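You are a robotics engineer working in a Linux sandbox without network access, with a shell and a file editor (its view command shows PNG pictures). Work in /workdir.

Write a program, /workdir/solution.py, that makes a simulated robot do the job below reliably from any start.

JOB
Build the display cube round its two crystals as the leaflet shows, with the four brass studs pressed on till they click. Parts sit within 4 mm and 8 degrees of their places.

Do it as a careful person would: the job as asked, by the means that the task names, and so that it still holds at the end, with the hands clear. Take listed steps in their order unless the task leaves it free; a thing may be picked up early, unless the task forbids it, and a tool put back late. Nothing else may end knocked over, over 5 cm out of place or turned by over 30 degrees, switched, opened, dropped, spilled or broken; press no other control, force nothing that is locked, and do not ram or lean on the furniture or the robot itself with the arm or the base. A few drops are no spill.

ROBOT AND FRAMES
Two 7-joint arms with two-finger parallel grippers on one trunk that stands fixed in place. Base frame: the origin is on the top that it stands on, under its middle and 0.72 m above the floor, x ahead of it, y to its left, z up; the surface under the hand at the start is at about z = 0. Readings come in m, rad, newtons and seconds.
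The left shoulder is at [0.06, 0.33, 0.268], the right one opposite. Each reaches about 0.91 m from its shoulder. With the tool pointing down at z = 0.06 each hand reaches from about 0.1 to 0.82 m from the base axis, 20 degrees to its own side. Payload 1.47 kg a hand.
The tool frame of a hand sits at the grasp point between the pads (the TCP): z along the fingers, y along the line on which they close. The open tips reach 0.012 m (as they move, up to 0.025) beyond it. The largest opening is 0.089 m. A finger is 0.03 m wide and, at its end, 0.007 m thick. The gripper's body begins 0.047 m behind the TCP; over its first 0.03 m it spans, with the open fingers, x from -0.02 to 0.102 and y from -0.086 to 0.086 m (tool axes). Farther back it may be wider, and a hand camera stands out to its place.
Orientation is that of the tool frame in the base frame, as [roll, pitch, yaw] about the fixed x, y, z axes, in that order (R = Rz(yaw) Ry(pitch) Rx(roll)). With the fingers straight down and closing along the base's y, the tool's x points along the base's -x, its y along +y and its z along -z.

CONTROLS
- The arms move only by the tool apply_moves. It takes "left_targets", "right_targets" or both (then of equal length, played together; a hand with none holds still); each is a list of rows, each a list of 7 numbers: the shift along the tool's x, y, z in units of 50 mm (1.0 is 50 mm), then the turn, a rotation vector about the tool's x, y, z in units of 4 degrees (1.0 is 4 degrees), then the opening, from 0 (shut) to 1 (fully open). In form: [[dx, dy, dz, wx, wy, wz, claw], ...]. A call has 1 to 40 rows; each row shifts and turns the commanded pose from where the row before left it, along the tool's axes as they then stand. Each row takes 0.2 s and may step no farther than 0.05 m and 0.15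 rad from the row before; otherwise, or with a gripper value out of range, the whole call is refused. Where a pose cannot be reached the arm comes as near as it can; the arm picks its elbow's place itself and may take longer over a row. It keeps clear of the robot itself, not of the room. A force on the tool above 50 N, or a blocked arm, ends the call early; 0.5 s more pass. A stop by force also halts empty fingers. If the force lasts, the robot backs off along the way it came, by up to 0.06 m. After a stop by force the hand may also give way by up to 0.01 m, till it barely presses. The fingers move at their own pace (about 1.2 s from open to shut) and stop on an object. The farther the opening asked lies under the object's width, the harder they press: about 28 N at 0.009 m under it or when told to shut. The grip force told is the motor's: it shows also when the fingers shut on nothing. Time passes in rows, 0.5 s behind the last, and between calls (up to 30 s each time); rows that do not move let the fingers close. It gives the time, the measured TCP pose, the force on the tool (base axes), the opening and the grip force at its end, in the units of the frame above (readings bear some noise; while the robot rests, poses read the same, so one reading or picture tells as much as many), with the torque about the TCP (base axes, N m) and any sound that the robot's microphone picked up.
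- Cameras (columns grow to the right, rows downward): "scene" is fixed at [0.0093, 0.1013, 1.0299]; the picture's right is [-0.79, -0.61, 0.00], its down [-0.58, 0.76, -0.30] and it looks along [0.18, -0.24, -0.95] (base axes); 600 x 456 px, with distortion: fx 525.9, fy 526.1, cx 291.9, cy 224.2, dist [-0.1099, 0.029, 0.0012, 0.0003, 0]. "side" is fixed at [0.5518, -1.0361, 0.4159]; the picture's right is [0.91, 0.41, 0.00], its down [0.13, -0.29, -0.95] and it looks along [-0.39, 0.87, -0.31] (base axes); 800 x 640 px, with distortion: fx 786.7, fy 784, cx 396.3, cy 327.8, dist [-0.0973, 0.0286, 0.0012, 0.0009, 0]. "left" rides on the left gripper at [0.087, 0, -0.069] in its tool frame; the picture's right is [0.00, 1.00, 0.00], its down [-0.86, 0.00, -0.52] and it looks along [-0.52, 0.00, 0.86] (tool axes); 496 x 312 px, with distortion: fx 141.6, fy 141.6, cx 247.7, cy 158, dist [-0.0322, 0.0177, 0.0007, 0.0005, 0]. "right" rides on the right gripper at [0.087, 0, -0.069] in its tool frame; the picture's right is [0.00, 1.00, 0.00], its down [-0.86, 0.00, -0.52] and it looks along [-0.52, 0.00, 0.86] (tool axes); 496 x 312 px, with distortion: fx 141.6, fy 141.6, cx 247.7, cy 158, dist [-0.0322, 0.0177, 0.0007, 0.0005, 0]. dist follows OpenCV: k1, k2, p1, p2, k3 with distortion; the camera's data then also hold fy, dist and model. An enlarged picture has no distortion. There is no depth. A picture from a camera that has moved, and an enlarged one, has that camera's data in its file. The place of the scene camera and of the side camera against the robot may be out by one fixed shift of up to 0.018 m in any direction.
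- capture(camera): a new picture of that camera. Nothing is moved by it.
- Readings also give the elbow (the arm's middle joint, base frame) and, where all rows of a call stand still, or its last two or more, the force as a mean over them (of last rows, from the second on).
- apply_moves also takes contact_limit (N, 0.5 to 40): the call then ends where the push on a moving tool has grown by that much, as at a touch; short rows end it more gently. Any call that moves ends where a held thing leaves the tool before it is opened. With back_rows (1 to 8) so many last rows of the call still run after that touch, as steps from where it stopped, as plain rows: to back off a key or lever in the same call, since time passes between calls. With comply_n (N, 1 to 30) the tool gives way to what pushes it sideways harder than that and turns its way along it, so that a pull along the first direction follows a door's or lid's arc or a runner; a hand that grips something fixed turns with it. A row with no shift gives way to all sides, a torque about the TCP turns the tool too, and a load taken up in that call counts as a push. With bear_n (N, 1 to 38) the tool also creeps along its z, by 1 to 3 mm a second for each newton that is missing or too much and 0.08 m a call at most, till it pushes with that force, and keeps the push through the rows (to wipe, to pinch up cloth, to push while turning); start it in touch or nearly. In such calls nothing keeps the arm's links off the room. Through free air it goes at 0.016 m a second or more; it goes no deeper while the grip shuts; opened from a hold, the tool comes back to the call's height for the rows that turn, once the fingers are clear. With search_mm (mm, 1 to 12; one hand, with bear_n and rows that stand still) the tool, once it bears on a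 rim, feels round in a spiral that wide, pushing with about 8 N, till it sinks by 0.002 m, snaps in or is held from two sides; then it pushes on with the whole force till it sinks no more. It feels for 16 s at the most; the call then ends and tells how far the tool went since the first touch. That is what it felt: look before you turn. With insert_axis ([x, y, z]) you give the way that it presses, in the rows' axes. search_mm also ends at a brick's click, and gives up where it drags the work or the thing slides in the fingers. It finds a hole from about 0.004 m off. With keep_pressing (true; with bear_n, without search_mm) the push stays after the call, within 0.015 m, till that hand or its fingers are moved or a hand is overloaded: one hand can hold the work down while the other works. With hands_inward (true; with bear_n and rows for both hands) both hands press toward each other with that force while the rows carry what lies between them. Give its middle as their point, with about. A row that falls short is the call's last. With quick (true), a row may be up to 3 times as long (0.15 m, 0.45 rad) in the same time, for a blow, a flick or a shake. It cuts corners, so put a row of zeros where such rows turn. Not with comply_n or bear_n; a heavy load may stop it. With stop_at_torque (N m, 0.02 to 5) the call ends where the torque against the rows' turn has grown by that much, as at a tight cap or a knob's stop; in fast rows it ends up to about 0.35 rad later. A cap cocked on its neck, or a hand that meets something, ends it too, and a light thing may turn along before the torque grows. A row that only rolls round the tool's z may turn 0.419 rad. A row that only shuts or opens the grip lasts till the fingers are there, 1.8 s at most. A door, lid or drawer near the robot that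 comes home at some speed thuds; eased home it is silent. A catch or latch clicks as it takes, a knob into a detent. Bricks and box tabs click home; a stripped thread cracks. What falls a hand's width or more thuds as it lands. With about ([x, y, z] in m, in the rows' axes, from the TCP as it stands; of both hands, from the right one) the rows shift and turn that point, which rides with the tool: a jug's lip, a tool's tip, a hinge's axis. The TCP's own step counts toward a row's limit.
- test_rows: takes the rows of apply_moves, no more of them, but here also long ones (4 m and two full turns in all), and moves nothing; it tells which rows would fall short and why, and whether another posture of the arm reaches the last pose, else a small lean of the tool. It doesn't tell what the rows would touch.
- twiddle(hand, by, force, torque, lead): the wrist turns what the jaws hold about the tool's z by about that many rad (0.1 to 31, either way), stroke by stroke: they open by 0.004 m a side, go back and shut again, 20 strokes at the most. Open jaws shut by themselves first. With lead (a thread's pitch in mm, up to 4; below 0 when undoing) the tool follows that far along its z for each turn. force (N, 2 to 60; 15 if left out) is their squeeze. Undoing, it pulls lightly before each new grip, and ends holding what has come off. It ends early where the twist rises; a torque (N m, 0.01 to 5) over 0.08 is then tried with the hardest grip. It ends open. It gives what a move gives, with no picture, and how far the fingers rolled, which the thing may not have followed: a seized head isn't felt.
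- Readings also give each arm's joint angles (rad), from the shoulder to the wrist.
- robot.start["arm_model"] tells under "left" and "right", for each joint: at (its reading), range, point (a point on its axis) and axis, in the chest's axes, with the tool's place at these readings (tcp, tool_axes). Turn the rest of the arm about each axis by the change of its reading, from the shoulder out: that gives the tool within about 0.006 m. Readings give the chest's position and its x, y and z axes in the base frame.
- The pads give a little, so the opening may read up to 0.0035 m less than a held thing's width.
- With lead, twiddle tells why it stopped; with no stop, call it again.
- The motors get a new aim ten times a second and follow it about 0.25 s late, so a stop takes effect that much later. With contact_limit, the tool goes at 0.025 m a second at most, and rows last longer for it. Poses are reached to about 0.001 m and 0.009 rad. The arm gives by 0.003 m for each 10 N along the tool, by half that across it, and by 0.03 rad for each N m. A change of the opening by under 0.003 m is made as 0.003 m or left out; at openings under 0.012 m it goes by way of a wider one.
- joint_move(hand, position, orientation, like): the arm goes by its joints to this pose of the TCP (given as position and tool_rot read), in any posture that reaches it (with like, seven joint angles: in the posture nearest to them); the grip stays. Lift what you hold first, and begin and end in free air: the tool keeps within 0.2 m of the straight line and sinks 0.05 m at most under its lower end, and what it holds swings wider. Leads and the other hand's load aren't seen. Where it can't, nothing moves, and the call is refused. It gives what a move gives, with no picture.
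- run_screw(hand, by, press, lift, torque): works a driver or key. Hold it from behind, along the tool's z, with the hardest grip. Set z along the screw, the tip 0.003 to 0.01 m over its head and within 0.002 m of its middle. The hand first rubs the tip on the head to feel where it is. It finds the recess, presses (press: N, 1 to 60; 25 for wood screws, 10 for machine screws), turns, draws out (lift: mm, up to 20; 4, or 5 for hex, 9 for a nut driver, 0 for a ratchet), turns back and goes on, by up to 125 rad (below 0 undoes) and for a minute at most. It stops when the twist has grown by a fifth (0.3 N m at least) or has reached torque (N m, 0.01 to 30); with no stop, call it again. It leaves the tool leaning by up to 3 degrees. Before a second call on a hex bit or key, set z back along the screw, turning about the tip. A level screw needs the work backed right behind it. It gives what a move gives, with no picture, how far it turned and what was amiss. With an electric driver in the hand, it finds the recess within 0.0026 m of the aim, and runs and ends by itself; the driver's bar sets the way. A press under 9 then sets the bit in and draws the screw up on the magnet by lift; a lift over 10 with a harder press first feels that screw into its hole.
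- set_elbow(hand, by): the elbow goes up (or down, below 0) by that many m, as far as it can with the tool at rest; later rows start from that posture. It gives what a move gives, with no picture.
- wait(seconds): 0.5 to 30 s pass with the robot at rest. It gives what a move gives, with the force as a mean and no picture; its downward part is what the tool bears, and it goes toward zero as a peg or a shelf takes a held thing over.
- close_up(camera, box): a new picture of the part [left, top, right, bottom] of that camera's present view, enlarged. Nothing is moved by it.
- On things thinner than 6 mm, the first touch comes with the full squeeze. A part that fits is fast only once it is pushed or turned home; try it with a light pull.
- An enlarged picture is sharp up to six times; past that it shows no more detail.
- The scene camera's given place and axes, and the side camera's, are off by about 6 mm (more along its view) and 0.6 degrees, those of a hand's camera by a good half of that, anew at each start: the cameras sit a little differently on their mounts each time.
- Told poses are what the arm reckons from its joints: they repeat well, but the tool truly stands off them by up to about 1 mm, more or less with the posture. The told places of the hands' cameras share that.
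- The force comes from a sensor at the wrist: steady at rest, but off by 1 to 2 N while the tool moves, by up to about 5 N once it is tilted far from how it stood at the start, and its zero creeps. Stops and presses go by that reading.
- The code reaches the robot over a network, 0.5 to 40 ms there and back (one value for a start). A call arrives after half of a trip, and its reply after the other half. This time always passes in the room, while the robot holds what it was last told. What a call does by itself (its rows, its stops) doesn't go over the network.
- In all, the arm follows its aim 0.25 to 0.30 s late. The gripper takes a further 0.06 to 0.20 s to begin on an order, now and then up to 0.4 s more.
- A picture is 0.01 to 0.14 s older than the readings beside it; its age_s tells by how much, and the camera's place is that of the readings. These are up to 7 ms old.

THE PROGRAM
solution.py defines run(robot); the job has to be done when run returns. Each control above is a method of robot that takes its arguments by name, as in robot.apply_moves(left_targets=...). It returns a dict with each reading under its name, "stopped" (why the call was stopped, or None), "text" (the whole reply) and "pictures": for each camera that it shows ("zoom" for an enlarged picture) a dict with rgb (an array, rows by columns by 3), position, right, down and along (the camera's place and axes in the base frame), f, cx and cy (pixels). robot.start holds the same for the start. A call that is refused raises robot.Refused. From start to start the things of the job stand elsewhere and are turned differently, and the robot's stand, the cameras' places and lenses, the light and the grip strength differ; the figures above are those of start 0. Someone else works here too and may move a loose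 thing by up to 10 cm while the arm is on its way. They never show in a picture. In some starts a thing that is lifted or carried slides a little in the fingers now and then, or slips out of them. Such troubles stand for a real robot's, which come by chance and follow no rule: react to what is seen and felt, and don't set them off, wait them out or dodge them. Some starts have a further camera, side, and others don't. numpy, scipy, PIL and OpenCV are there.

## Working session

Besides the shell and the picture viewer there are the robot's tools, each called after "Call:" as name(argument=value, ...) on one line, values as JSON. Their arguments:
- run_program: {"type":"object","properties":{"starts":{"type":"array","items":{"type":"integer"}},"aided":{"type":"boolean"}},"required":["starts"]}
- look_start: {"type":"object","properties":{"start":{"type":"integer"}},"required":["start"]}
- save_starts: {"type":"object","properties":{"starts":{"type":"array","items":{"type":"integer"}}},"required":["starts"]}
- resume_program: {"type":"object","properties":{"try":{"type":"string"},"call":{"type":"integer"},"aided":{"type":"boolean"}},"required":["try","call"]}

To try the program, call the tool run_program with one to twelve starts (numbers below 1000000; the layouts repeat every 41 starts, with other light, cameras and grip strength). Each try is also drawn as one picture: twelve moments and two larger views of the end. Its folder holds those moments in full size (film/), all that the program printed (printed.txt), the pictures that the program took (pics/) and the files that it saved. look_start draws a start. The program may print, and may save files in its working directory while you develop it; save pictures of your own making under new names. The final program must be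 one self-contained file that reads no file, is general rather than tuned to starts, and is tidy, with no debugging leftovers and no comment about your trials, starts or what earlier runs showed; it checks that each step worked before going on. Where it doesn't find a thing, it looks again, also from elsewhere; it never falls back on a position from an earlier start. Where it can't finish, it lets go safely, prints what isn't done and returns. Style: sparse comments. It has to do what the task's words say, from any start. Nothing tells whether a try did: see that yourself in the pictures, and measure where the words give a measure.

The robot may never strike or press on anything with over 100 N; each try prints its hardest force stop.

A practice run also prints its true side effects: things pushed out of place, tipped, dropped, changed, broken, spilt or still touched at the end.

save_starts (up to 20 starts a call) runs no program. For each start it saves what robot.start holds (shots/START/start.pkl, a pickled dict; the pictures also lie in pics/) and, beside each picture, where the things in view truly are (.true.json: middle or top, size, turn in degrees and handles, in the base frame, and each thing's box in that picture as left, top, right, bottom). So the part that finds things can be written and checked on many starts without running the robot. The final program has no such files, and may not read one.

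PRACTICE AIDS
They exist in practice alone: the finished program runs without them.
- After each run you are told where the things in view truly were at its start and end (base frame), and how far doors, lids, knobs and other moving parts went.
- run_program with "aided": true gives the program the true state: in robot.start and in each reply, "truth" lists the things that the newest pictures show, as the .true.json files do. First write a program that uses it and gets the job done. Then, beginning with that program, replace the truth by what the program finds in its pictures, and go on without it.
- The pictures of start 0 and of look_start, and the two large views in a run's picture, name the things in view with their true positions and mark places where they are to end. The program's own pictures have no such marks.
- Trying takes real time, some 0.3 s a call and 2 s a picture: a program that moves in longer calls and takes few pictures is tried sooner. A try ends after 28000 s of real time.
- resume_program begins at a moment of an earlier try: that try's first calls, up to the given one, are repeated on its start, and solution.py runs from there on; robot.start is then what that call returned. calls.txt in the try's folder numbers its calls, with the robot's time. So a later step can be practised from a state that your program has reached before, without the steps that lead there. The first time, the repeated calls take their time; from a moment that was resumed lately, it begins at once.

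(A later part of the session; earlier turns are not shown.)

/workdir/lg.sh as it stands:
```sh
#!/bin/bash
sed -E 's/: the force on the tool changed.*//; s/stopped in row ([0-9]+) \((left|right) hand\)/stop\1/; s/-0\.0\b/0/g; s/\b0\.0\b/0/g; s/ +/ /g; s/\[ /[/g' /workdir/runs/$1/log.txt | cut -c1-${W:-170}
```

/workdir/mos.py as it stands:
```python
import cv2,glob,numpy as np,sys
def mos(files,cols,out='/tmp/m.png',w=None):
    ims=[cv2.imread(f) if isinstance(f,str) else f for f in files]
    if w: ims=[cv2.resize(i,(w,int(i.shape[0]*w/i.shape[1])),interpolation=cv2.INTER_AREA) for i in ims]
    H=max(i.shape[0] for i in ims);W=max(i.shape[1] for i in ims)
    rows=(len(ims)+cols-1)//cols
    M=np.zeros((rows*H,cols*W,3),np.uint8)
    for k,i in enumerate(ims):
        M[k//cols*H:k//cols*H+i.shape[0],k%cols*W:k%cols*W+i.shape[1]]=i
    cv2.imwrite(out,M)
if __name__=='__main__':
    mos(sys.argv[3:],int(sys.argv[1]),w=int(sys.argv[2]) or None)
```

Call:
run_program(starts=[160,161,162,164,165,166,167,168,169,170])

```text
start 160: the program ran to its end; ended at 903 s after 635 calls; force stops 0; side effects: none; picture: runs/036_start160/film.png
truly, at the start (base frame, m): cube plinth middle [0.349, -0.079, 0.02], turned 69.0 degrees; tall crystal middle [0.336, 0.086, 0.035], turned 123.0 degrees; squat crystal middle [0.199, -0.127, 0.022], turned -57.0 degrees; mirror pane middle [0.36, 0.277, 0.066], turned -93.0 degrees; side pane middle [0.212, 0.324, 0.065], turned -93.0 degrees; side pane middle [0.208, 0.245, 0.065], turned -93.0 degrees; chrome clip middle [0.056, -0.101, 0.015], turned -105.0 degrees; chrome clip middle [0.142, -0.179, 0.015], turned -166.0 degrees; chrome clip middle [0.275, -0.243, 0.015], turned 20.0 degrees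; chrome clip middle [0.277, 0.069, 0.015], turned 55.0 degrees; top pane middle [0.393, -0.323, 0.014], turned -91.0 degrees; brass stud middle [0.194, 0.013, 0.008], turned 106.0 degrees; brass stud middle [0.209, -0.302, 0.008], turned 38.0 degrees; brass stud middle [0.266, -0.4, 0.008], turned -168.0 degrees; brass stud middle [0.235, -0.236, 0.008], turned -122.0 degrees; display cube leaflet middle [0.586, -0.016, 0.133], turned -92.0 degrees
truly, at the end (base frame, m): cube plinth middle [0.349, -0.079, 0.02], turned 69.0 degrees; tall crystal middle [0.345, -0.11, 0.053], turned 132.0 degrees; squat crystal middle [0.368, -0.052, 0.04], turned 11.0 degrees; mirror pane middle [0.297, -0.059, 0.074], turned -111.0 degrees; side pane middle [0.378, -0.006, 0.073], turned -111.0 degrees; side pane middle [0.321, -0.151, 0.073], turned -111.0 degrees; chrome clip middle [0.35, -0.163, 0.133], turned 68.0 degrees; chrome clip middle [0.407, -0.018, 0.133], turned 68.0 degrees; chrome clip middle [0.348, 0.005, 0.133], turned 69.0 degrees; chrome clip middle [0.291, -0.139, 0.133], turned 69.0 degrees; top pane middle [0.348, -0.079, 0.148], turned -111.0 degrees; brass stud middle [0.35, -0.163, 0.147], turned 113.0 degrees; brass stud middle [0.407, -0.018, 0.147], turned 17.0 degrees; brass stud middle [0.348, 0.005, 0.147], turned -100.0 degrees; brass stud middle [0.291, -0.139, 0.147], turned -115.0 degrees; short branch middle [0.232, -0.768, 0.037], turned 90.0 degrees
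the cube is built

start 161: the program ran to its end; ended at 1078 s after 733 calls; force stops 0; side effects: none; picture: runs/036_start161/film.png
truly, at the start (base frame, m): cube plinth middle [0.322, 0.114, 0.02], turned -82.0 degrees; tall crystal middle [0.422, -0.286, 0.035], turned -25.0 degrees; squat crystal middle [0.449, 0.146, 0.022], turned 62.0 degrees; mirror pane middle [0.428, 0.385, 0.066], turned -86.0 degrees; side pane middle [0.276, 0.416, 0.065], turned -86.0 degrees; side pane middle [0.281, 0.336, 0.065], turned -86.0 degrees; chrome clip middle [0.467, 0.071, 0.015], turned -127.0 degrees; chrome clip middle [0.259, -0.021, 0.015], turned 127.0 degrees; chrome clip middle [0.114, 0.043, 0.015], turned -168.0 degrees; chrome clip middle [0.528, -0.149, 0.015], turned -127.0 degrees; top pane middle [0.387, -0.132, 0.014], turned -93.0 degrees; brass stud middle [0.203, -0.094, 0.008], turned 96.0 degrees; brass stud middle [0.176, 0.106, 0.008], turned -32.0 degrees; brass stud middle [0.437, 0.017, 0.008], turned 132.0 degrees; brass stud middle [0.25, -0.085, 0.008], turned 45.0 degrees; display cube leaflet middle [0.596, 0.1, 0.133], turned -90.0 degrees
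truly, at the end (base frame, m): cube plinth middle [0.322, 0.114, 0.02], turned -82.0 degrees; tall crystal middle [0.31, 0.143, 0.053], turned 13.0 degrees; squat crystal middle [0.317, 0.083, 0.04], turned 25.0 degrees; mirror pane middle [0.377, 0.122, 0.074], turned -82.0 degrees; side pane middle [0.333, 0.037, 0.073], turned 98.0 degrees; side pane middle [0.31, 0.192, 0.073], turned -82.0 degrees; chrome clip middle [0.342, 0.196, 0.133], turned 99.0 degrees; chrome clip middle [0.279, 0.187, 0.133], turned -82.0 degrees; chrome clip middle [0.365, 0.042, 0.133], turned -82.0 degrees; chrome clip middle [0.301, 0.033, 0.133], turned -82.0 degrees; top pane middle [0.321, 0.115, 0.148], turned -82.0 degrees; brass stud middle [0.301, 0.033, 0.147], turned 103.0 degrees; brass stud middle [0.279, 0.187, 0.147], turned -55.0 degrees; brass stud middle [0.342, 0.196, 0.147], turned 112.0 degrees; brass stud middle [0.365, 0.042, 0.147], turned 53.0 degrees; short branch middle [0.232, -0.668, 0.037], turned 90.0 degrees
the cube is built

start 162: the program ran to its end; ended at 927 s after 618 calls; force stops 0; side effects: none; picture: runs/036_start162/film.png
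truly, at the start (base frame, m): cube plinth middle [0.232, 0.121, 0.02], turned 11.0 degrees; tall crystal middle [0.466, 0.0, 0.035], turned -99.0 degrees; squat crystal middle [0.409, 0.155, 0.022], turned -74.0 degrees; mirror pane middle [0.421, 0.359, 0.066], turned -96.0 degrees; side pane middle [0.276, 0.416, 0.065], turned -96.0 degrees; side pane middle [0.267, 0.336, 0.065], turned -96.0 degrees; chrome clip middle [0.317, -0.221, 0.015], turned -155.0 degrees; chrome clip middle [0.313, -0.139, 0.015], turned 169.0 degrees; chrome clip middle [0.064, 0.081, 0.015], turned -28.0 degrees; chrome clip middle [0.403, 0.03, 0.015], turned -91.0 degrees; top pane middle [0.464, -0.233, 0.014], turned 136.0 degrees; brass stud middle [0.344, -0.01, 0.008], turned 83.0 degrees; brass stud middle [0.229, -0.146, 0.008], turned -78.0 degrees; brass stud middle [0.104, -0.16, 0.008], turned -17.0 degrees; brass stud middle [0.241, -0.09, 0.008], turned -176.0 degrees; pane holder middle [0.321, 0.371, 0.014], turned -96.0 degrees
truly, at the end (base frame, m): cube plinth middle [0.232, 0.12, 0.02], turned 11.0 degrees; tall crystal middle [0.203, 0.106, 0.053], turned -88.0 degrees; squat crystal middle [0.263, 0.118, 0.04], turned -62.0 degrees; mirror pane middle [0.221, 0.175, 0.074], turned 11.0 degrees; side pane middle [0.308, 0.136, 0.073], turned -169.0 degrees; side pane middle [0.155, 0.105, 0.073], turned -169.0 degrees; chrome clip middle [0.302, 0.167, 0.133], turned -168.0 degrees; chrome clip middle [0.162, 0.073, 0.133], turned 12.0 degrees; chrome clip middle [0.314, 0.104, 0.133], turned -169.0 degrees; chrome clip middle [0.149, 0.136, 0.133], turned 11.0 degrees; top pane middle [0.233, 0.119, 0.148], turned -169.0 degrees; brass stud middle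 [0.149, 0.136, 0.147], turned -1.0 degrees; brass stud middle [0.302, 0.167, 0.147], turned -56.0 degrees; brass stud middle [0.314, 0.104, 0.147], turned -5.0 degrees; brass stud middle [0.162, 0.073, 0.147], turned -163.0 degrees; short branch middle [0.232, -0.668, 0.037], turned 90.0 degrees
the cube is built

start 164: the program ran to its end; ended at 953 s after 672 calls; force stops 0; side effects: none; picture: runs/036_start164/film.png
truly, at the start (base frame, m): cube plinth middle [0.277, -0.088, 0.02], turned -176.0 degrees; tall crystal middle [0.207, -0.242, 0.035], turned -75.0 degrees; squat crystal middle [0.434, 0.014, 0.022], turned 76.0 degrees; mirror pane middle [0.33, 0.161, 0.066], turned -83.0 degrees; side pane middle [0.176, 0.183, 0.065], turned -83.0 degrees; side pane middle [0.186, 0.104, 0.065], turned -83.0 degrees; chrome clip middle [0.073, -0.163, 0.015], turned 109.0 degrees; chrome clip middle [0.148, -0.245, 0.015], turned -45.0 degrees; chrome clip middle [0.249, -0.514, 0.015], turned 155.0 degrees; chrome clip middle [0.207, -0.306, 0.015], turned -58.0 degrees; top pane middle [0.384, -0.351, 0.014], turned 89.0 degrees; brass stud middle [0.279, -0.436, 0.008], turned 59.0 degrees; brass stud middle [0.355, -0.199, 0.008], turned -135.0 degrees; brass stud middle [0.155, -0.317, 0.008], turned -16.0 degrees; brass stud middle [0.164, -0.358, 0.008], turned -150.0 degrees; display cube leaflet middle [0.587, -0.097, 0.133], turned -89.0 degrees
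truly, at the end (base frame, m): cube plinth middle [0.277, -0.088, 0.02], turned -176.0 degrees; tall crystal middle [0.307, -0.078, 0.053], turned -41.0 degrees; squat crystal middle [0.245, -0.082, 0.04], turned 21.0 degrees; mirror pane middle [0.281, -0.144, 0.074], turned -176.0 degrees; side pane middle [0.199, -0.094, 0.073], turned 4.0 degrees; side pane middle [0.354, -0.083, 0.073], turned -176.0 degrees; chrome clip middle [0.196, -0.061, 0.133], turned -175.0 degrees; chrome clip middle [0.201, -0.125, 0.133], turned -176.0 degrees; chrome clip middle [0.352, -0.051, 0.133], turned 4.0 degrees; chrome clip middle [0.357, -0.115, 0.133], turned -176.0 degrees; top pane middle [0.277, -0.089, 0.148], turned -176.0 degrees; brass stud middle [0.357, -0.115, 0.147], turned 109.0 degrees; brass stud middle [0.352, -0.051, 0.147], turned -133.0 degrees; brass stud middle [0.196, -0.061, 0.147], turned -71.0 degrees; brass stud middle [0.201, -0.125, 0.147], turned -73.0 degrees
the cube is built

start 165: the program ran to its end; ended at 810 s after 588 calls; force stops 0; side effects: none; picture: runs/036_start165/film.png
truly, at the start (base frame, m): cube plinth middle [0.211, 0.047, 0.02], turned 6.0 degrees; tall crystal middle [0.354, -0.08, 0.035], turned -35.0 degrees; squat crystal middle [0.137, 0.206, 0.022], turned 0.0 degrees; mirror pane middle [0.385, 0.391, 0.066], turned -85.0 degrees; side pane middle [0.232, 0.418, 0.065], turned -85.0 degrees; side pane middle [0.238, 0.339, 0.065], turned -85.0 degrees; chrome clip middle [0.304, 0.239, 0.015], turned 113.0 degrees; chrome clip middle [0.438, 0.033, 0.015], turned -45.0 degrees; chrome clip middle [0.214, -0.216, 0.015], turned 163.0 degrees; chrome clip middle [0.114, -0.167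, 0.015], turned -81.0 degrees; top pane middle [0.431, -0.267, 0.014], turned 108.0 degrees; brass stud middle [0.378, 0.185, 0.008], turned 163.0 degrees; brass stud middle [0.219, -0.062, 0.008], turned 34.0 degrees; brass stud middle [0.356, 0.043, 0.008], turned -12.0 degrees; brass stud middle [0.072, 0.018, 0.008], turned -73.0 degrees; display cube leaflet middle [0.596, 0.1, 0.133], turned -90.0 degrees
truly, at the end (base frame, m): cube plinth middle [0.211, 0.047, 0.02], turned 6.0 degrees; tall crystal middle [0.182, 0.036, 0.053], turned 150.0 degrees; squat crystal middle [0.244, 0.042, 0.04], turned 35.0 degrees; mirror pane middle [0.204, 0.103, 0.074], turned -174.0 degrees; side pane middle [0.288, 0.056, 0.073], turned -174.0 degrees; side pane middle [0.133, 0.039, 0.073], turned -174.0 degrees; chrome clip middle [0.13, 0.071, 0.133], turned -174.0 degrees; chrome clip middle [0.284, 0.088, 0.133], turned 6.0 degrees; chrome clip middle [0.136, 0.007, 0.133], turned 6.0 degrees; chrome clip middle [0.292, 0.024, 0.133], turned 7.0 degrees; top pane middle [0.21, 0.048, 0.148], turned -174.0 degrees; brass stud middle [0.292, 0.024, 0.147], turned 140.0 degrees; brass stud middle [0.13, 0.071, 0.147], turned 11.0 degrees; brass stud middle [0.284, 0.088, 0.147], turned -8.0 degrees; brass stud middle [0.136, 0.007, 0.147], turned -46.0 degrees; short branch middle [0.232, -0.668, 0.037], turned 90.0 degrees
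the cube is built

start 166: the program ran to its end; ended at 814 s after 575 calls; force stops 0; side effects: none; picture: runs/036_start166/film.png
truly, at the start (base frame, m): cube plinth middle [0.314, -0.094, 0.02], turned -89.0 degrees; tall crystal middle [0.444, 0.029, 0.035], turned 174.0 degrees; squat crystal middle [0.428, -0.203, 0.022], turned 88.0 degrees; mirror pane middle [0.419, 0.167, 0.066], turned -94.0 degrees; side pane middle [0.272, 0.219, 0.065], turned -94.0 degrees; side pane middle [0.266, 0.139, 0.065], turned -94.0 degrees; chrome clip middle [0.289, -0.228, 0.015], turned -150.0 degrees; chrome clip middle [0.286, -0.313, 0.015], turned -169.0 degrees; chrome clip middle [0.173, -0.099, 0.015], turned -174.0 degrees; chrome clip middle [0.267, -0.431, 0.015], turned -39.0 degrees; top pane middle [0.419, -0.372, 0.014], turned 88.0 degrees; brass stud middle [0.102, -0.06, 0.008], turned -44.0 degrees; brass stud middle [0.022, -0.217, 0.008], turned 159.0 degrees; brass stud middle [0.066, -0.12, 0.008], turned -167.0 degrees; brass stud middle [0.223, -0.249, 0.008], turned -24.0 degrees; display cube leaflet middle [0.596, -0.1, 0.133], turned -90.0 degrees
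truly, at the end (base frame, m): cube plinth middle [0.314, -0.094, 0.02], turned -89.0 degrees; tall crystal middle [0.306, -0.062, 0.053], turned 115.0 degrees; squat crystal middle [0.307, -0.124, 0.04], turned 29.0 degrees; mirror pane middle [0.37, -0.093, 0.074], turned -88.0 degrees; side pane middle [0.316, -0.172, 0.073], turned -88.0 degrees; side pane middle [0.313, -0.015, 0.073], turned -89.0 degrees; chrome clip middle [0.345, -0.014, 0.133], turned -89.0 degrees; chrome clip middle [0.285, -0.173, 0.133], turned -88.0 degrees; chrome clip middle [0.281, -0.016, 0.133], turned -89.0 degrees; chrome clip middle [0.348, -0.171, 0.133], turned 91.0 degrees; top pane middle [0.315, -0.093, 0.148], turned 90.0 degrees; brass stud middle [0.281, -0.015, 0.147], turned -44.0 degrees; brass stud middle [0.348, -0.171, 0.147], turned -141.0 degrees; brass stud middle [0.345, -0.014, 0.147], turned -105.0 degrees; brass stud middle [0.285, -0.173, 0.147], turned 96.0 degrees
the cube is built

start 167: the program ran to its end; ended at 957 s after 672 calls; force stops 0; side effects: none; picture: runs/036_start167/film.png
truly, at the start (base frame, m): cube plinth middle [0.341, 0.236, 0.02], turned -92.0 degrees; tall crystal middle [0.454, 0.252, 0.035], turned -127.0 degrees; squat crystal middle [0.46, 0.403, 0.022], turned -169.0 degrees; mirror pane middle [0.355, 0.513, 0.066], turned -76.0 degrees; side pane middle [0.2, 0.517, 0.065], turned -76.0 degrees; side pane middle [0.219, 0.439, 0.065], turned -76.0 degrees; chrome clip middle [0.22, 0.236, 0.015], turned -114.0 degrees; chrome clip middle [0.387, -0.212, 0.015], turned -85.0 degrees; chrome clip middle [0.242, 0.024, 0.015], turned 18.0 degrees; chrome clip middle [0.245, -0.108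, 0.015], turned 27.0 degrees; top pane middle [0.375, 0.012, 0.014], turned 76.0 degrees; brass stud middle [0.195, 0.317, 0.008], turned -159.0 degrees; brass stud middle [0.217, -0.041, 0.008], turned 168.0 degrees; brass stud middle [0.236, 0.072, 0.008], turned -24.0 degrees; brass stud middle [0.05, 0.059, 0.008], turned 111.0 degrees; pane holder middle [0.258, 0.49, 0.014], turned -76.0 degrees
truly, at the end (base frame, m): cube plinth middle [0.341, 0.236, 0.02], turned -92.0 degrees; tall crystal middle [0.333, 0.267, 0.053], turned 167.0 degrees; squat crystal middle [0.331, 0.206, 0.04], turned -107.0 degrees; mirror pane middle [0.397, 0.234, 0.074], turned -92.0 degrees; side pane middle [0.338, 0.159, 0.073], turned -92.0 degrees; side pane middle [0.343, 0.314, 0.073], turned -92.0 degrees; chrome clip middle [0.369, 0.158, 0.133], turned -92.0 degrees; chrome clip middle [0.306, 0.159, 0.133], turned -92.0 degrees; chrome clip middle [0.311, 0.315, 0.133], turned -92.0 degrees; chrome clip middle [0.374, 0.313, 0.133], turned 88.0 degrees; top pane middle [0.341, 0.237, 0.148], turned 88.0 degrees; brass stud middle [0.306, 0.159, 0.147], turned -74.0 degrees; brass stud middle [0.374, 0.313, 0.147], turned -133.0 degrees; brass stud middle [0.311, 0.315, 0.147], turned 5.0 degrees; brass stud middle [0.369, 0.158, 0.147], turned 68.0 degrees; short branch middle [0.232, -0.652, 0.037], turned -90.0 degrees
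the cube is built

start 168: the program ran to its end; ended at 1010 s after 679 calls; force stops 0; side effects: none; picture: runs/036_start168/film.png
truly, at the start (base frame, m): cube plinth middle [0.266, 0.317, 0.02], turned -80.0 degrees; tall crystal middle [0.436, 0.268, 0.035], turned -169.0 degrees; squat crystal middle [0.426, 0.438, 0.022], turned 134.0 degrees; mirror pane middle [0.337, 0.575, 0.066], turned -84.0 degrees; side pane middle [0.184, 0.599, 0.065], turned -84.0 degrees; side pane middle [0.192, 0.519, 0.065], turned -84.0 degrees; chrome clip middle [0.146, 0.259, 0.015], turned 180.0 degrees; chrome clip middle [0.105, 0.075, 0.015], turned -62.0 degrees; chrome clip middle [0.364, 0.16, 0.015], turned -157.0 degrees; chrome clip middle [0.22, 0.062, 0.015], turned -44.0 degrees; top pane middle [0.365, 0.018, 0.014], turned 0.0 degrees; brass stud middle [0.437, 0.321, 0.008], turned 0.0 degrees; brass stud middle [0.23, -0.084, 0.008], turned -96.0 degrees; brass stud middle [0.258, 0.124, 0.008], turned 61.0 degrees; brass stud middle [0.105, 0.204, 0.008], turned -76.0 degrees; pane holder middle [0.238, 0.564, 0.014], turned -84.0 degrees
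truly, at the end (base frame, m): cube plinth middle [0.266, 0.317, 0.02], turned -80.0 degrees; tall crystal middle [0.253, 0.346, 0.053], turned -96.0 degrees; squat crystal middle [0.264, 0.285, 0.04], turned 53.0 degrees; mirror pane middle [0.321, 0.327, 0.074], turned 100.0 degrees; side pane middle [0.279, 0.24, 0.073], turned -80.0 degrees; side pane middle [0.252, 0.393, 0.073], turned -80.0 degrees; chrome clip middle [0.221, 0.387, 0.133], turned -80.0 degrees; chrome clip middle [0.311, 0.246, 0.133], turned -80.0 degrees; chrome clip middle [0.284, 0.399, 0.133], turned -80.0 degrees; chrome clip middle [0.248, 0.235, 0.133], turned -80.0 degrees; top pane middle [0.265, 0.316, 0.148], turned 100.0 degrees; brass stud middle [0.284, 0.399, 0.147], turned -88.0 degrees; brass stud middle [0.311, 0.246, 0.147], turned -51.0 degrees; brass stud middle [0.248, 0.235, 0.147], turned 86.0 degrees; brass stud middle [0.221, 0.387, 0.147], turned 25.0 degrees; short branch middle [0.232, -0.552, 0.037], turned -90.0 degrees
the cube is built

start 169: the program ran to its end; ended at 866 s after 623 calls; force stops 0; side effects: none; picture: runs/036_start169/film.png
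truly, at the start (base frame, m): cube plinth middle [0.312, 0.212, 0.02], turned -90.0 degrees; tall crystal middle [0.089, 0.151, 0.035], turned -127.0 degrees; squat crystal middle [0.437, 0.278, 0.022], turned -115.0 degrees; mirror pane middle [0.381, 0.443, 0.066], turned -103.0 degrees; side pane middle [0.244, 0.516, 0.065], turned -103.0 degrees; side pane middle [0.226, 0.438, 0.065], turned -103.0 degrees; chrome clip middle [0.304, 0.067, 0.015], turned -101.0 degrees; chrome clip middle [0.424, 0.222, 0.015], turned -7.0 degrees; chrome clip middle [0.256, 0.072, 0.015], turned -38.0 degrees; chrome clip middle [0.089, -0.178, 0.015], turned -126.0 degrees; top pane middle [0.364, -0.082, 0.014], turned 107.0 degrees; brass stud middle [0.138, -0.109, 0.008], turned 41.0 degrees; brass stud middle [0.176, 0.125, 0.008], turned 27.0 degrees; brass stud middle [0.205, 0.035, 0.008], turned 30.0 degrees; brass stud middle [0.371, 0.085, 0.008], turned 97.0 degrees; display cube leaflet middle [0.584, 0.176, 0.133], turned -91.0 degrees
truly, at the end (base frame, m): cube plinth middle [0.312, 0.212, 0.02], turned -90.0 degrees; tall crystal middle [0.303, 0.243, 0.053], turned 111.0 degrees; squat crystal middle [0.303, 0.182, 0.04], turned -84.0 degrees; mirror pane middle [0.368, 0.211, 0.074], turned -90.0 degrees; side pane middle [0.312, 0.134, 0.073], turned -90.0 degrees; side pane middle [0.312, 0.29, 0.073], turned -90.0 degrees; chrome clip middle [0.28, 0.134, 0.133], turned -90.0 degrees; chrome clip middle [0.343, 0.289, 0.133], turned 90.0 degrees; chrome clip middle [0.28, 0.29, 0.133], turned 90.0 degrees; chrome clip middle [0.344, 0.134, 0.133], turned 90.0 degrees; top pane middle [0.311, 0.212, 0.148], turned 91.0 degrees; brass stud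 middle [0.28, 0.134, 0.147], turned 41.0 degrees; brass stud middle [0.28, 0.29, 0.147], turned 26.0 degrees; brass stud middle [0.343, 0.289, 0.147], turned 30.0 degrees; brass stud middle [0.344, 0.134, 0.147], turned 157.0 degrees; short branch middle [0.232, -0.652, 0.037], turned -90.0 degrees
the cube is built

start 170: the program ran to its end; ended at 941 s after 651 calls; force stops 0; side effects: none; picture: runs/036_start170/film.png
truly, at the start (base frame, m): cube plinth middle [0.312, -0.1, 0.02], turned -90.0 degrees; tall crystal middle [0.185, -0.181, 0.035], turned 78.0 degrees; squat crystal middle [0.294, -0.28, 0.022], turned -89.0 degrees; mirror pane middle [0.395, 0.213, 0.066], turned -77.0 degrees; side pane middle [0.239, 0.217, 0.065], turned -77.0 degrees; side pane middle [0.258, 0.139, 0.065], turned -77.0 degrees; chrome clip middle [0.449, -0.056, 0.015], turned -122.0 degrees; chrome clip middle [0.429, -0.356, 0.015], turned -74.0 degrees; chrome clip middle [0.329, -0.36, 0.015], turned 62.0 degrees; chrome clip middle [0.156, -0.472, 0.015], turned 29.0 degrees; top pane middle [0.313, -0.533, 0.014], turned 0.0 degrees; brass stud middle [0.096, -0.035, 0.008], turned 110.0 degrees; brass stud middle [0.062, -0.151, 0.008], turned -110.0 degrees; brass stud middle [0.103, -0.107, 0.008], turned 31.0 degrees; brass stud middle [0.184, -0.325, 0.008], turned 36.0 degrees; display cube leaflet middle [0.586, -0.018, 0.133], turned -92.0 degrees
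truly, at the end (base frame, m): cube plinth middle [0.312, -0.1, 0.02], turned -90.0 degrees; tall crystal middle [0.304, -0.069, 0.053], turned -13.0 degrees; squat crystal middle [0.305, -0.132, 0.04], turned -89.0 degrees; mirror pane middle [0.368, -0.1, 0.074], turned -90.0 degrees; side pane middle [0.312, -0.178, 0.073], turned -90.0 degrees; side pane middle [0.312, -0.022, 0.073], turned -90.0 degrees; chrome clip middle [0.281, -0.178, 0.133], turned 90.0 degrees; chrome clip middle [0.345, -0.021, 0.133], turned -90.0 degrees; chrome clip middle [0.28, -0.021, 0.133], turned 91.0 degrees; chrome clip middle [0.345, -0.178, 0.133], turned 90.0 degrees; top pane middle [0.312, -0.1, 0.148], turned 90.0 degrees; brass stud middle [0.345, -0.178, 0.147], turned 102.0 degrees; brass stud middle [0.345, -0.021, 0.147], turned -51.0 degrees; brass stud middle [0.28, -0.021, 0.147], turned 58.0 degrees; brass stud middle [0.281, -0.178, 0.147], turned 4.0 degrees
the cube is built
```

```bash
cd /workdir; ls runs/036_start160 runs/036_start160/film | head -40; ls runs/036_start160/pics | wc -l; ls pics | head -30; cat ev.sh; cat shots/0/pics/*scene.true.json 2>/dev/null | head -c 2500
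```

```text
runs/036_start160:
calls.txt
film
film.png
pics
printed.txt
solution.py

runs/036_start160/film:
00_0s.png
01_37s.png
02_61s.png
03_101s.png
04_149s.png
05_225s.png
06_279s.png
07_387s.png
08_532s.png
09_697s.png
10_774s.png
11_903s.png
330
#!/bin/bash
# events of a run
W=${W:-150} /workdir/lg.sh $1 | grep -E "INJECT|DROPPED|LOST|TROUBLE|TRUTH|examine|shove|stood|MISSED|felt|^pick.*(relay|[1-9][0-9]+ (left|right))|guess" | awk '{if ($0!=p) print; p=$0}'
{"time_s": 0.0, "things": [{"name": "cube plinth", "centre": [0.277, -0.088, 0.02], "size": [0.2, 0.136, 0.04], "yaw": -176.0, "tilt": 0, "foot_top_z": [0.0, 0.04], "box": [191, 178, 310, 285]}, {"name": "tall crystal", "centre": [0.207, -0.242, 0.035], "size": [0.029, 0.029, 0.07], "yaw": -75.0, "tilt": 0, "foot_top_z": [0.0, 0.07], "box": [317, 181, 331, 202]}, {"name": "squat crystal", "centre": [0.434, 0.014, 0.022], "size": [0.038, 0.038, 0.043], "yaw": 76.0, "tilt": 0, "foot_top_z": [0.0, 0.043], "box": [147, 209, 168, 229]}, {"name": "mirror pane", "centre": [0.33, 0.161, 0.066], "size": [0.13, 0.005, 0.112], "yaw": -83.0, "tilt": 0, "foot_top_z": [0.01, 0.122], "box": [108, 268, 167, 338]}, {"name": "side pane", "centre": [0.176, 0.183, 0.065], "size": [0.005, 0.09, 0.109], "yaw": -83.0, "tilt": 0, "foot_top_z": [0.01, 0.119], "box": [168, 351, 219, 384]}, {"name": "side pane", "centre": [0.186, 0.104, 0.065], "size": [0.005, 0.09, 0.109], "yaw": -83.0, "tilt": 0, "foot_top_z": [0.01, 0.119], "box": [195, 312, 243, 347]}, {"name": "chrome clip", "centre": [0.073, -0.163, 0.015], "size": [0.013, 0.02, 0.03], "yaw": 109.0, "tilt": 0, "foot_top_z": [0.0, 0.03], "box": [347, 257, 359, 269]}, {"name": "chrome clip", "centre": [0.148, -0.245, 0.015], "size": [0.013, 0.02, 0.03], "yaw": -45.0, "tilt": 0, "foot_top_z":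 [0.0, 0.03], "box": [342, 206, 353, 215]}, {"name": "chrome clip", "centre": [0.249, -0.514, 0.015], "size": [0.013, 0.02, 0.03], "yaw": 155.0, "tilt": 0, "foot_top_z": [0.0, 0.03], "box": [376, 90, 387, 101]}, {"name": "chrome clip", "centre": [0.207, -0.306, 0.015], "size": [0.013, 0.02, 0.03], "yaw": -58.0, "tilt": 0, "foot_top_z": [0.0, 0.03], "box": [337, 168, 348, 178]}, {"name": "top pane", "centre": [0.384, -0.351, 0.014], "size": [0.188, 0.104, 0.027], "yaw": 89.0, "tilt": 0, "foot_top_z": [0.0, 0.027], "box": [244, 73, 335, 157]}, {"name": "brass stud", "centre": [0.279, -0.436, 0.008], "size": [0.016, 0.016, 0.016], "yaw": 59.0, "tilt": 0, "foot_top_z": [0.0, 0.016], "box": [347, 108, 354, 117]}, {"name": "brass stud", "centre": [0.355, -0.199, 0.008], "size": [0.016, 0.016, 0.016], "yaw": -135.0, "tilt": 0, "foot_top_z": [0.0, 0.016], "box": [252, 165, 260, 174]}, {"name": "brass stud", "centre": [0.155, -0.317, 0.008], "size": [0.016, 0.016, 0.016], "yaw": -16.0, "tilt": 0, "foot_top_z": [0.0, 0.016], "box": [361, 179, 369, 188]}, {"name": "brass stud", "centre": [0.164, -0.358, 0.008], "size": [0.016, 0.016, 0.016], "yaw": -150
```

View /workdir/runs/036_start160/film.png

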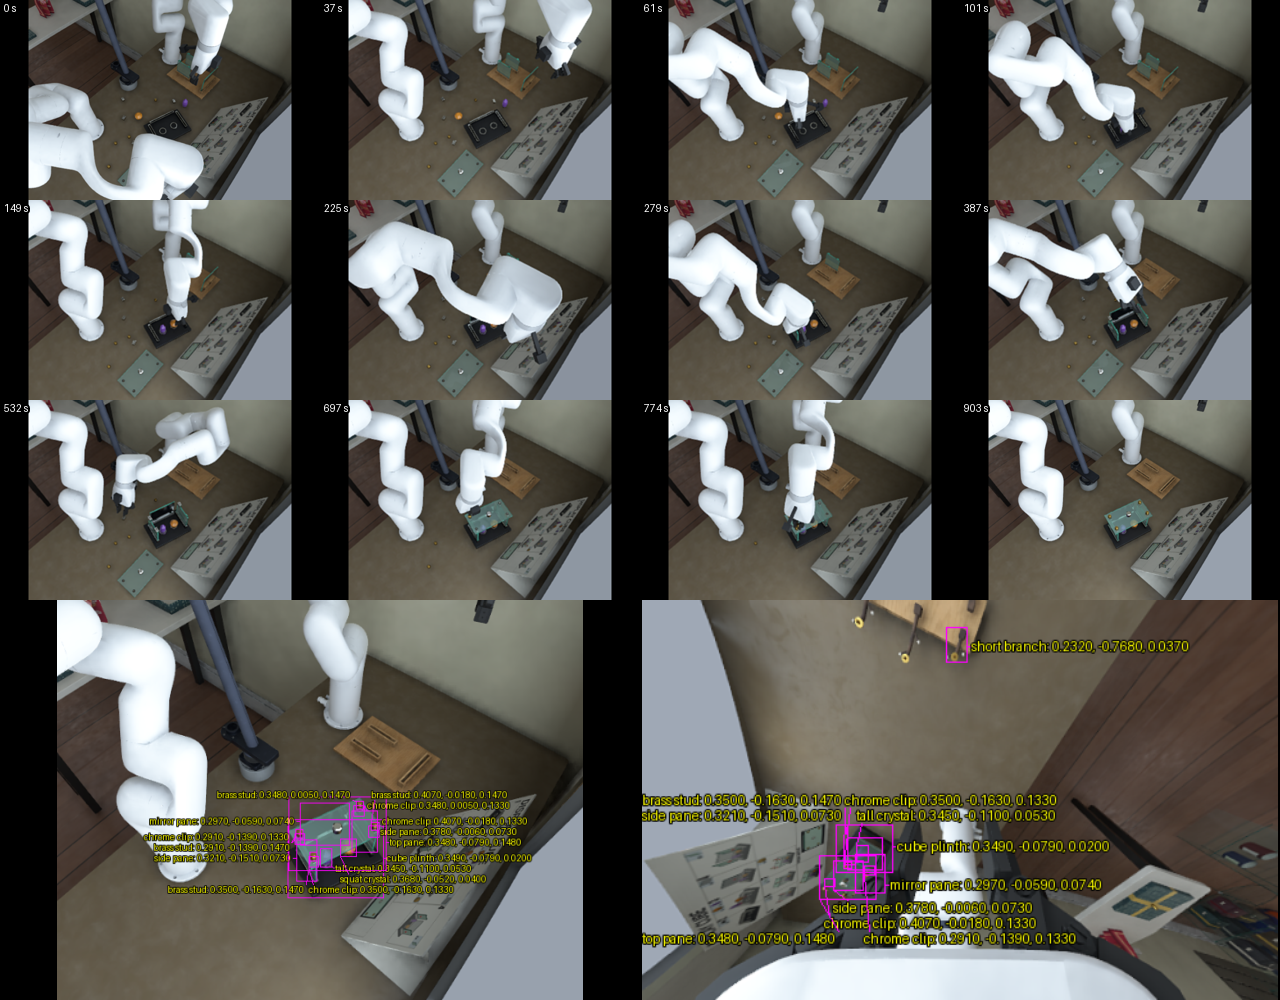

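```bash
cd /workdir && ls runs | head -30; ls runs/00*/ | head -80; ls pics; ls start0/pics
```

```text
003_start10
004_start10
005_start0
006_start0
007_start0
008_start0
009_start0
010_start22
011_start13
011_start2
011_start22
011_start8
012_start13
012_start2
012_start22
012_start8
013_start22
014_start22
015_start0
015_start3
015_start4
015_start5
015_start6
015_start8
016_start1
016_start11
016_start13
016_start15
016_start18
016_start21
runs/003_start10/:
pics

runs/004_start10/:
calls.txt
film
film.png
pics
printed.txt
solution.py

runs/005_start0/:
calls.txt
film
film.png
pics
printed.txt
solution.py

runs/006_start0/:
calls.txt
film
film.png
pics
printed.txt
solution.py

runs/007_start0/:
calls.txt
film
film.png
pics
printed.txt
solution.py

runs/008_start0/:
calls.txt
film
film.png
pics
printed.txt
solution.py

runs/009_start0/:
calls.txt
film
film.png
pics
printed.txt
solution.py
000_left.json
000_left.png
000_right.json
000_right.png
000_scene.json
000_scene.png
000_side.json
000_side.png
```

```bash
cd /workdir && ls -la runs/004_start10/pics | head -40; cat runs/004_start10/calls.txt | head -30; ls runs/005_start0/pics | head -50
```

```text
total 3332
drwxr-xr-x 2 agent agent   4096 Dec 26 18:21 .
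drwxr-xr-x 4 agent agent   4096 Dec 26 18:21 ..
-rw-r--r-- 1 agent agent    273 Jan  1  1970 000_left.json
-rw-r--r-- 1 agent agent 232439 Jan  1  1970 000_left.png
-rw-r--r-- 1 agent agent    274 Jan  1  1970 000_right.json
-rw-r--r-- 1 agent agent 196590 Jan  1  1970 000_right.png
-rw-r--r-- 1 agent agent    275 Jan  1  1970 000_scene.json
-rw-r--r-- 1 agent agent 384432 Jan  1  1970 000_scene.png
-rw-r--r-- 1 agent agent    275 Jan  1  1970 000_side.json
-rw-r--r-- 1 agent agent 578227 Jan  1  1970 000_side.png
-rw-r--r-- 1 agent agent    200 Jan  1  1970 001_zoom.json
-rw-r--r-- 1 agent agent 424369 Jan  1  1970 001_zoom.png
-rw-r--r-- 1 agent agent    201 Jan  1  1970 002_zoom.json
-rw-r--r-- 1 agent agent 380255 Jan  1  1970 002_zoom.png
-rw-r--r-- 1 agent agent    200 Jan  1  1970 003_zoom.json
-rw-r--r-- 1 agent agent 396656 Jan  1  1970 003_zoom.png
-rw-r--r-- 1 agent agent    200 Jan  1  1970 004_zoom.json
-rw-r--r-- 1 agent agent 374113 Jan  1  1970 004_zoom.png
-rw-r--r-- 1 agent agent    200 Jan  1  1970 005_zoom.json
-rw-r--r-- 1 agent agent 387859 Jan  1  1970 005_zoom.png
1 0.1 s close_up
2 0.1 s close_up
3 0.2 s close_up
4 0.2 s close_up
5 0.3 s close_up
000_left.json
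000_left.png
000_right.json
000_right.png
000_scene.json
000_scene.png
000_side.json
000_side.png
001_zoom.json
001_zoom.png
002_zoom.json
002_zoom.png
003_zoom.json
003_zoom.png
004_zoom.json
004_zoom.png
005_zoom.json
005_zoom.png
006_zoom.json
006_zoom.png
007_zoom.json
007_zoom.png
008_zoom.json
008_zoom.png
010_left.json
010_left.png
012_left.json
012_left.png
013_zoom.json
013_zoom.png
016_zoom.json
016_zoom.png
017_zoom.json
017_zoom.png
018_zoom.json
018_zoom.png
```

```bash
cd /workdir && python3 mos.py 4 400 runs/005_start0/pics/0[01]*_zoom.png runs/004_start10/pics/00*_zoom.png
```

```text
(no output)
```

View /tmp/m.png

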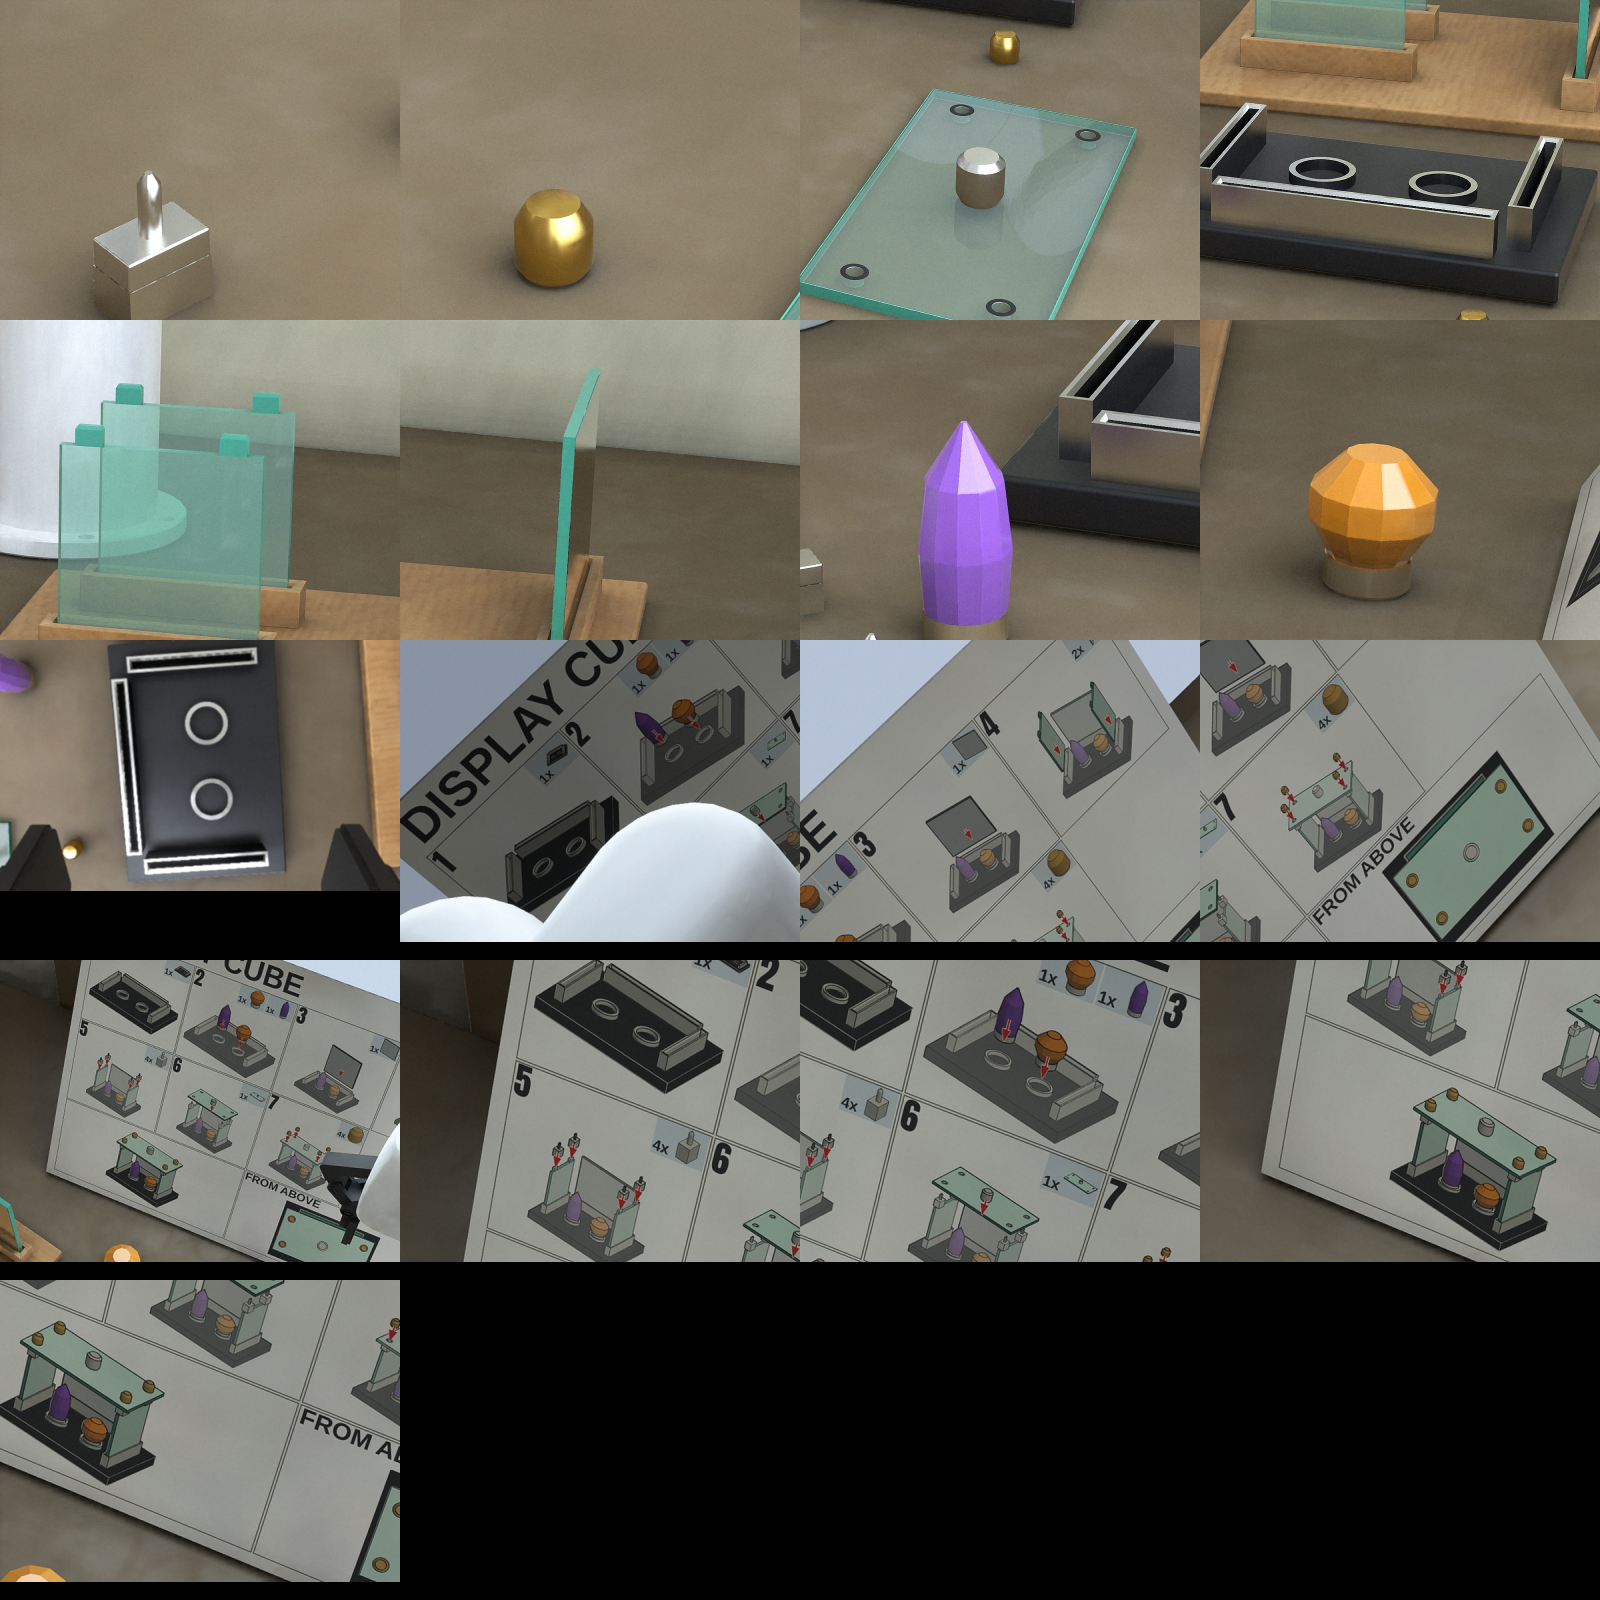

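```bash
cd /workdir && for r in runs/034_start*; do ls $r/s*_inspect.jpg | head -1; done > /tmp/f.txt; python3 mos.py 4 400 $(cat /tmp/f.txt) $(for r in runs/034_start14* runs/034_start15[0-3]; do ls $r/s*sight_mirror.jpg | head -1; done)
```

```text
(no output)
```

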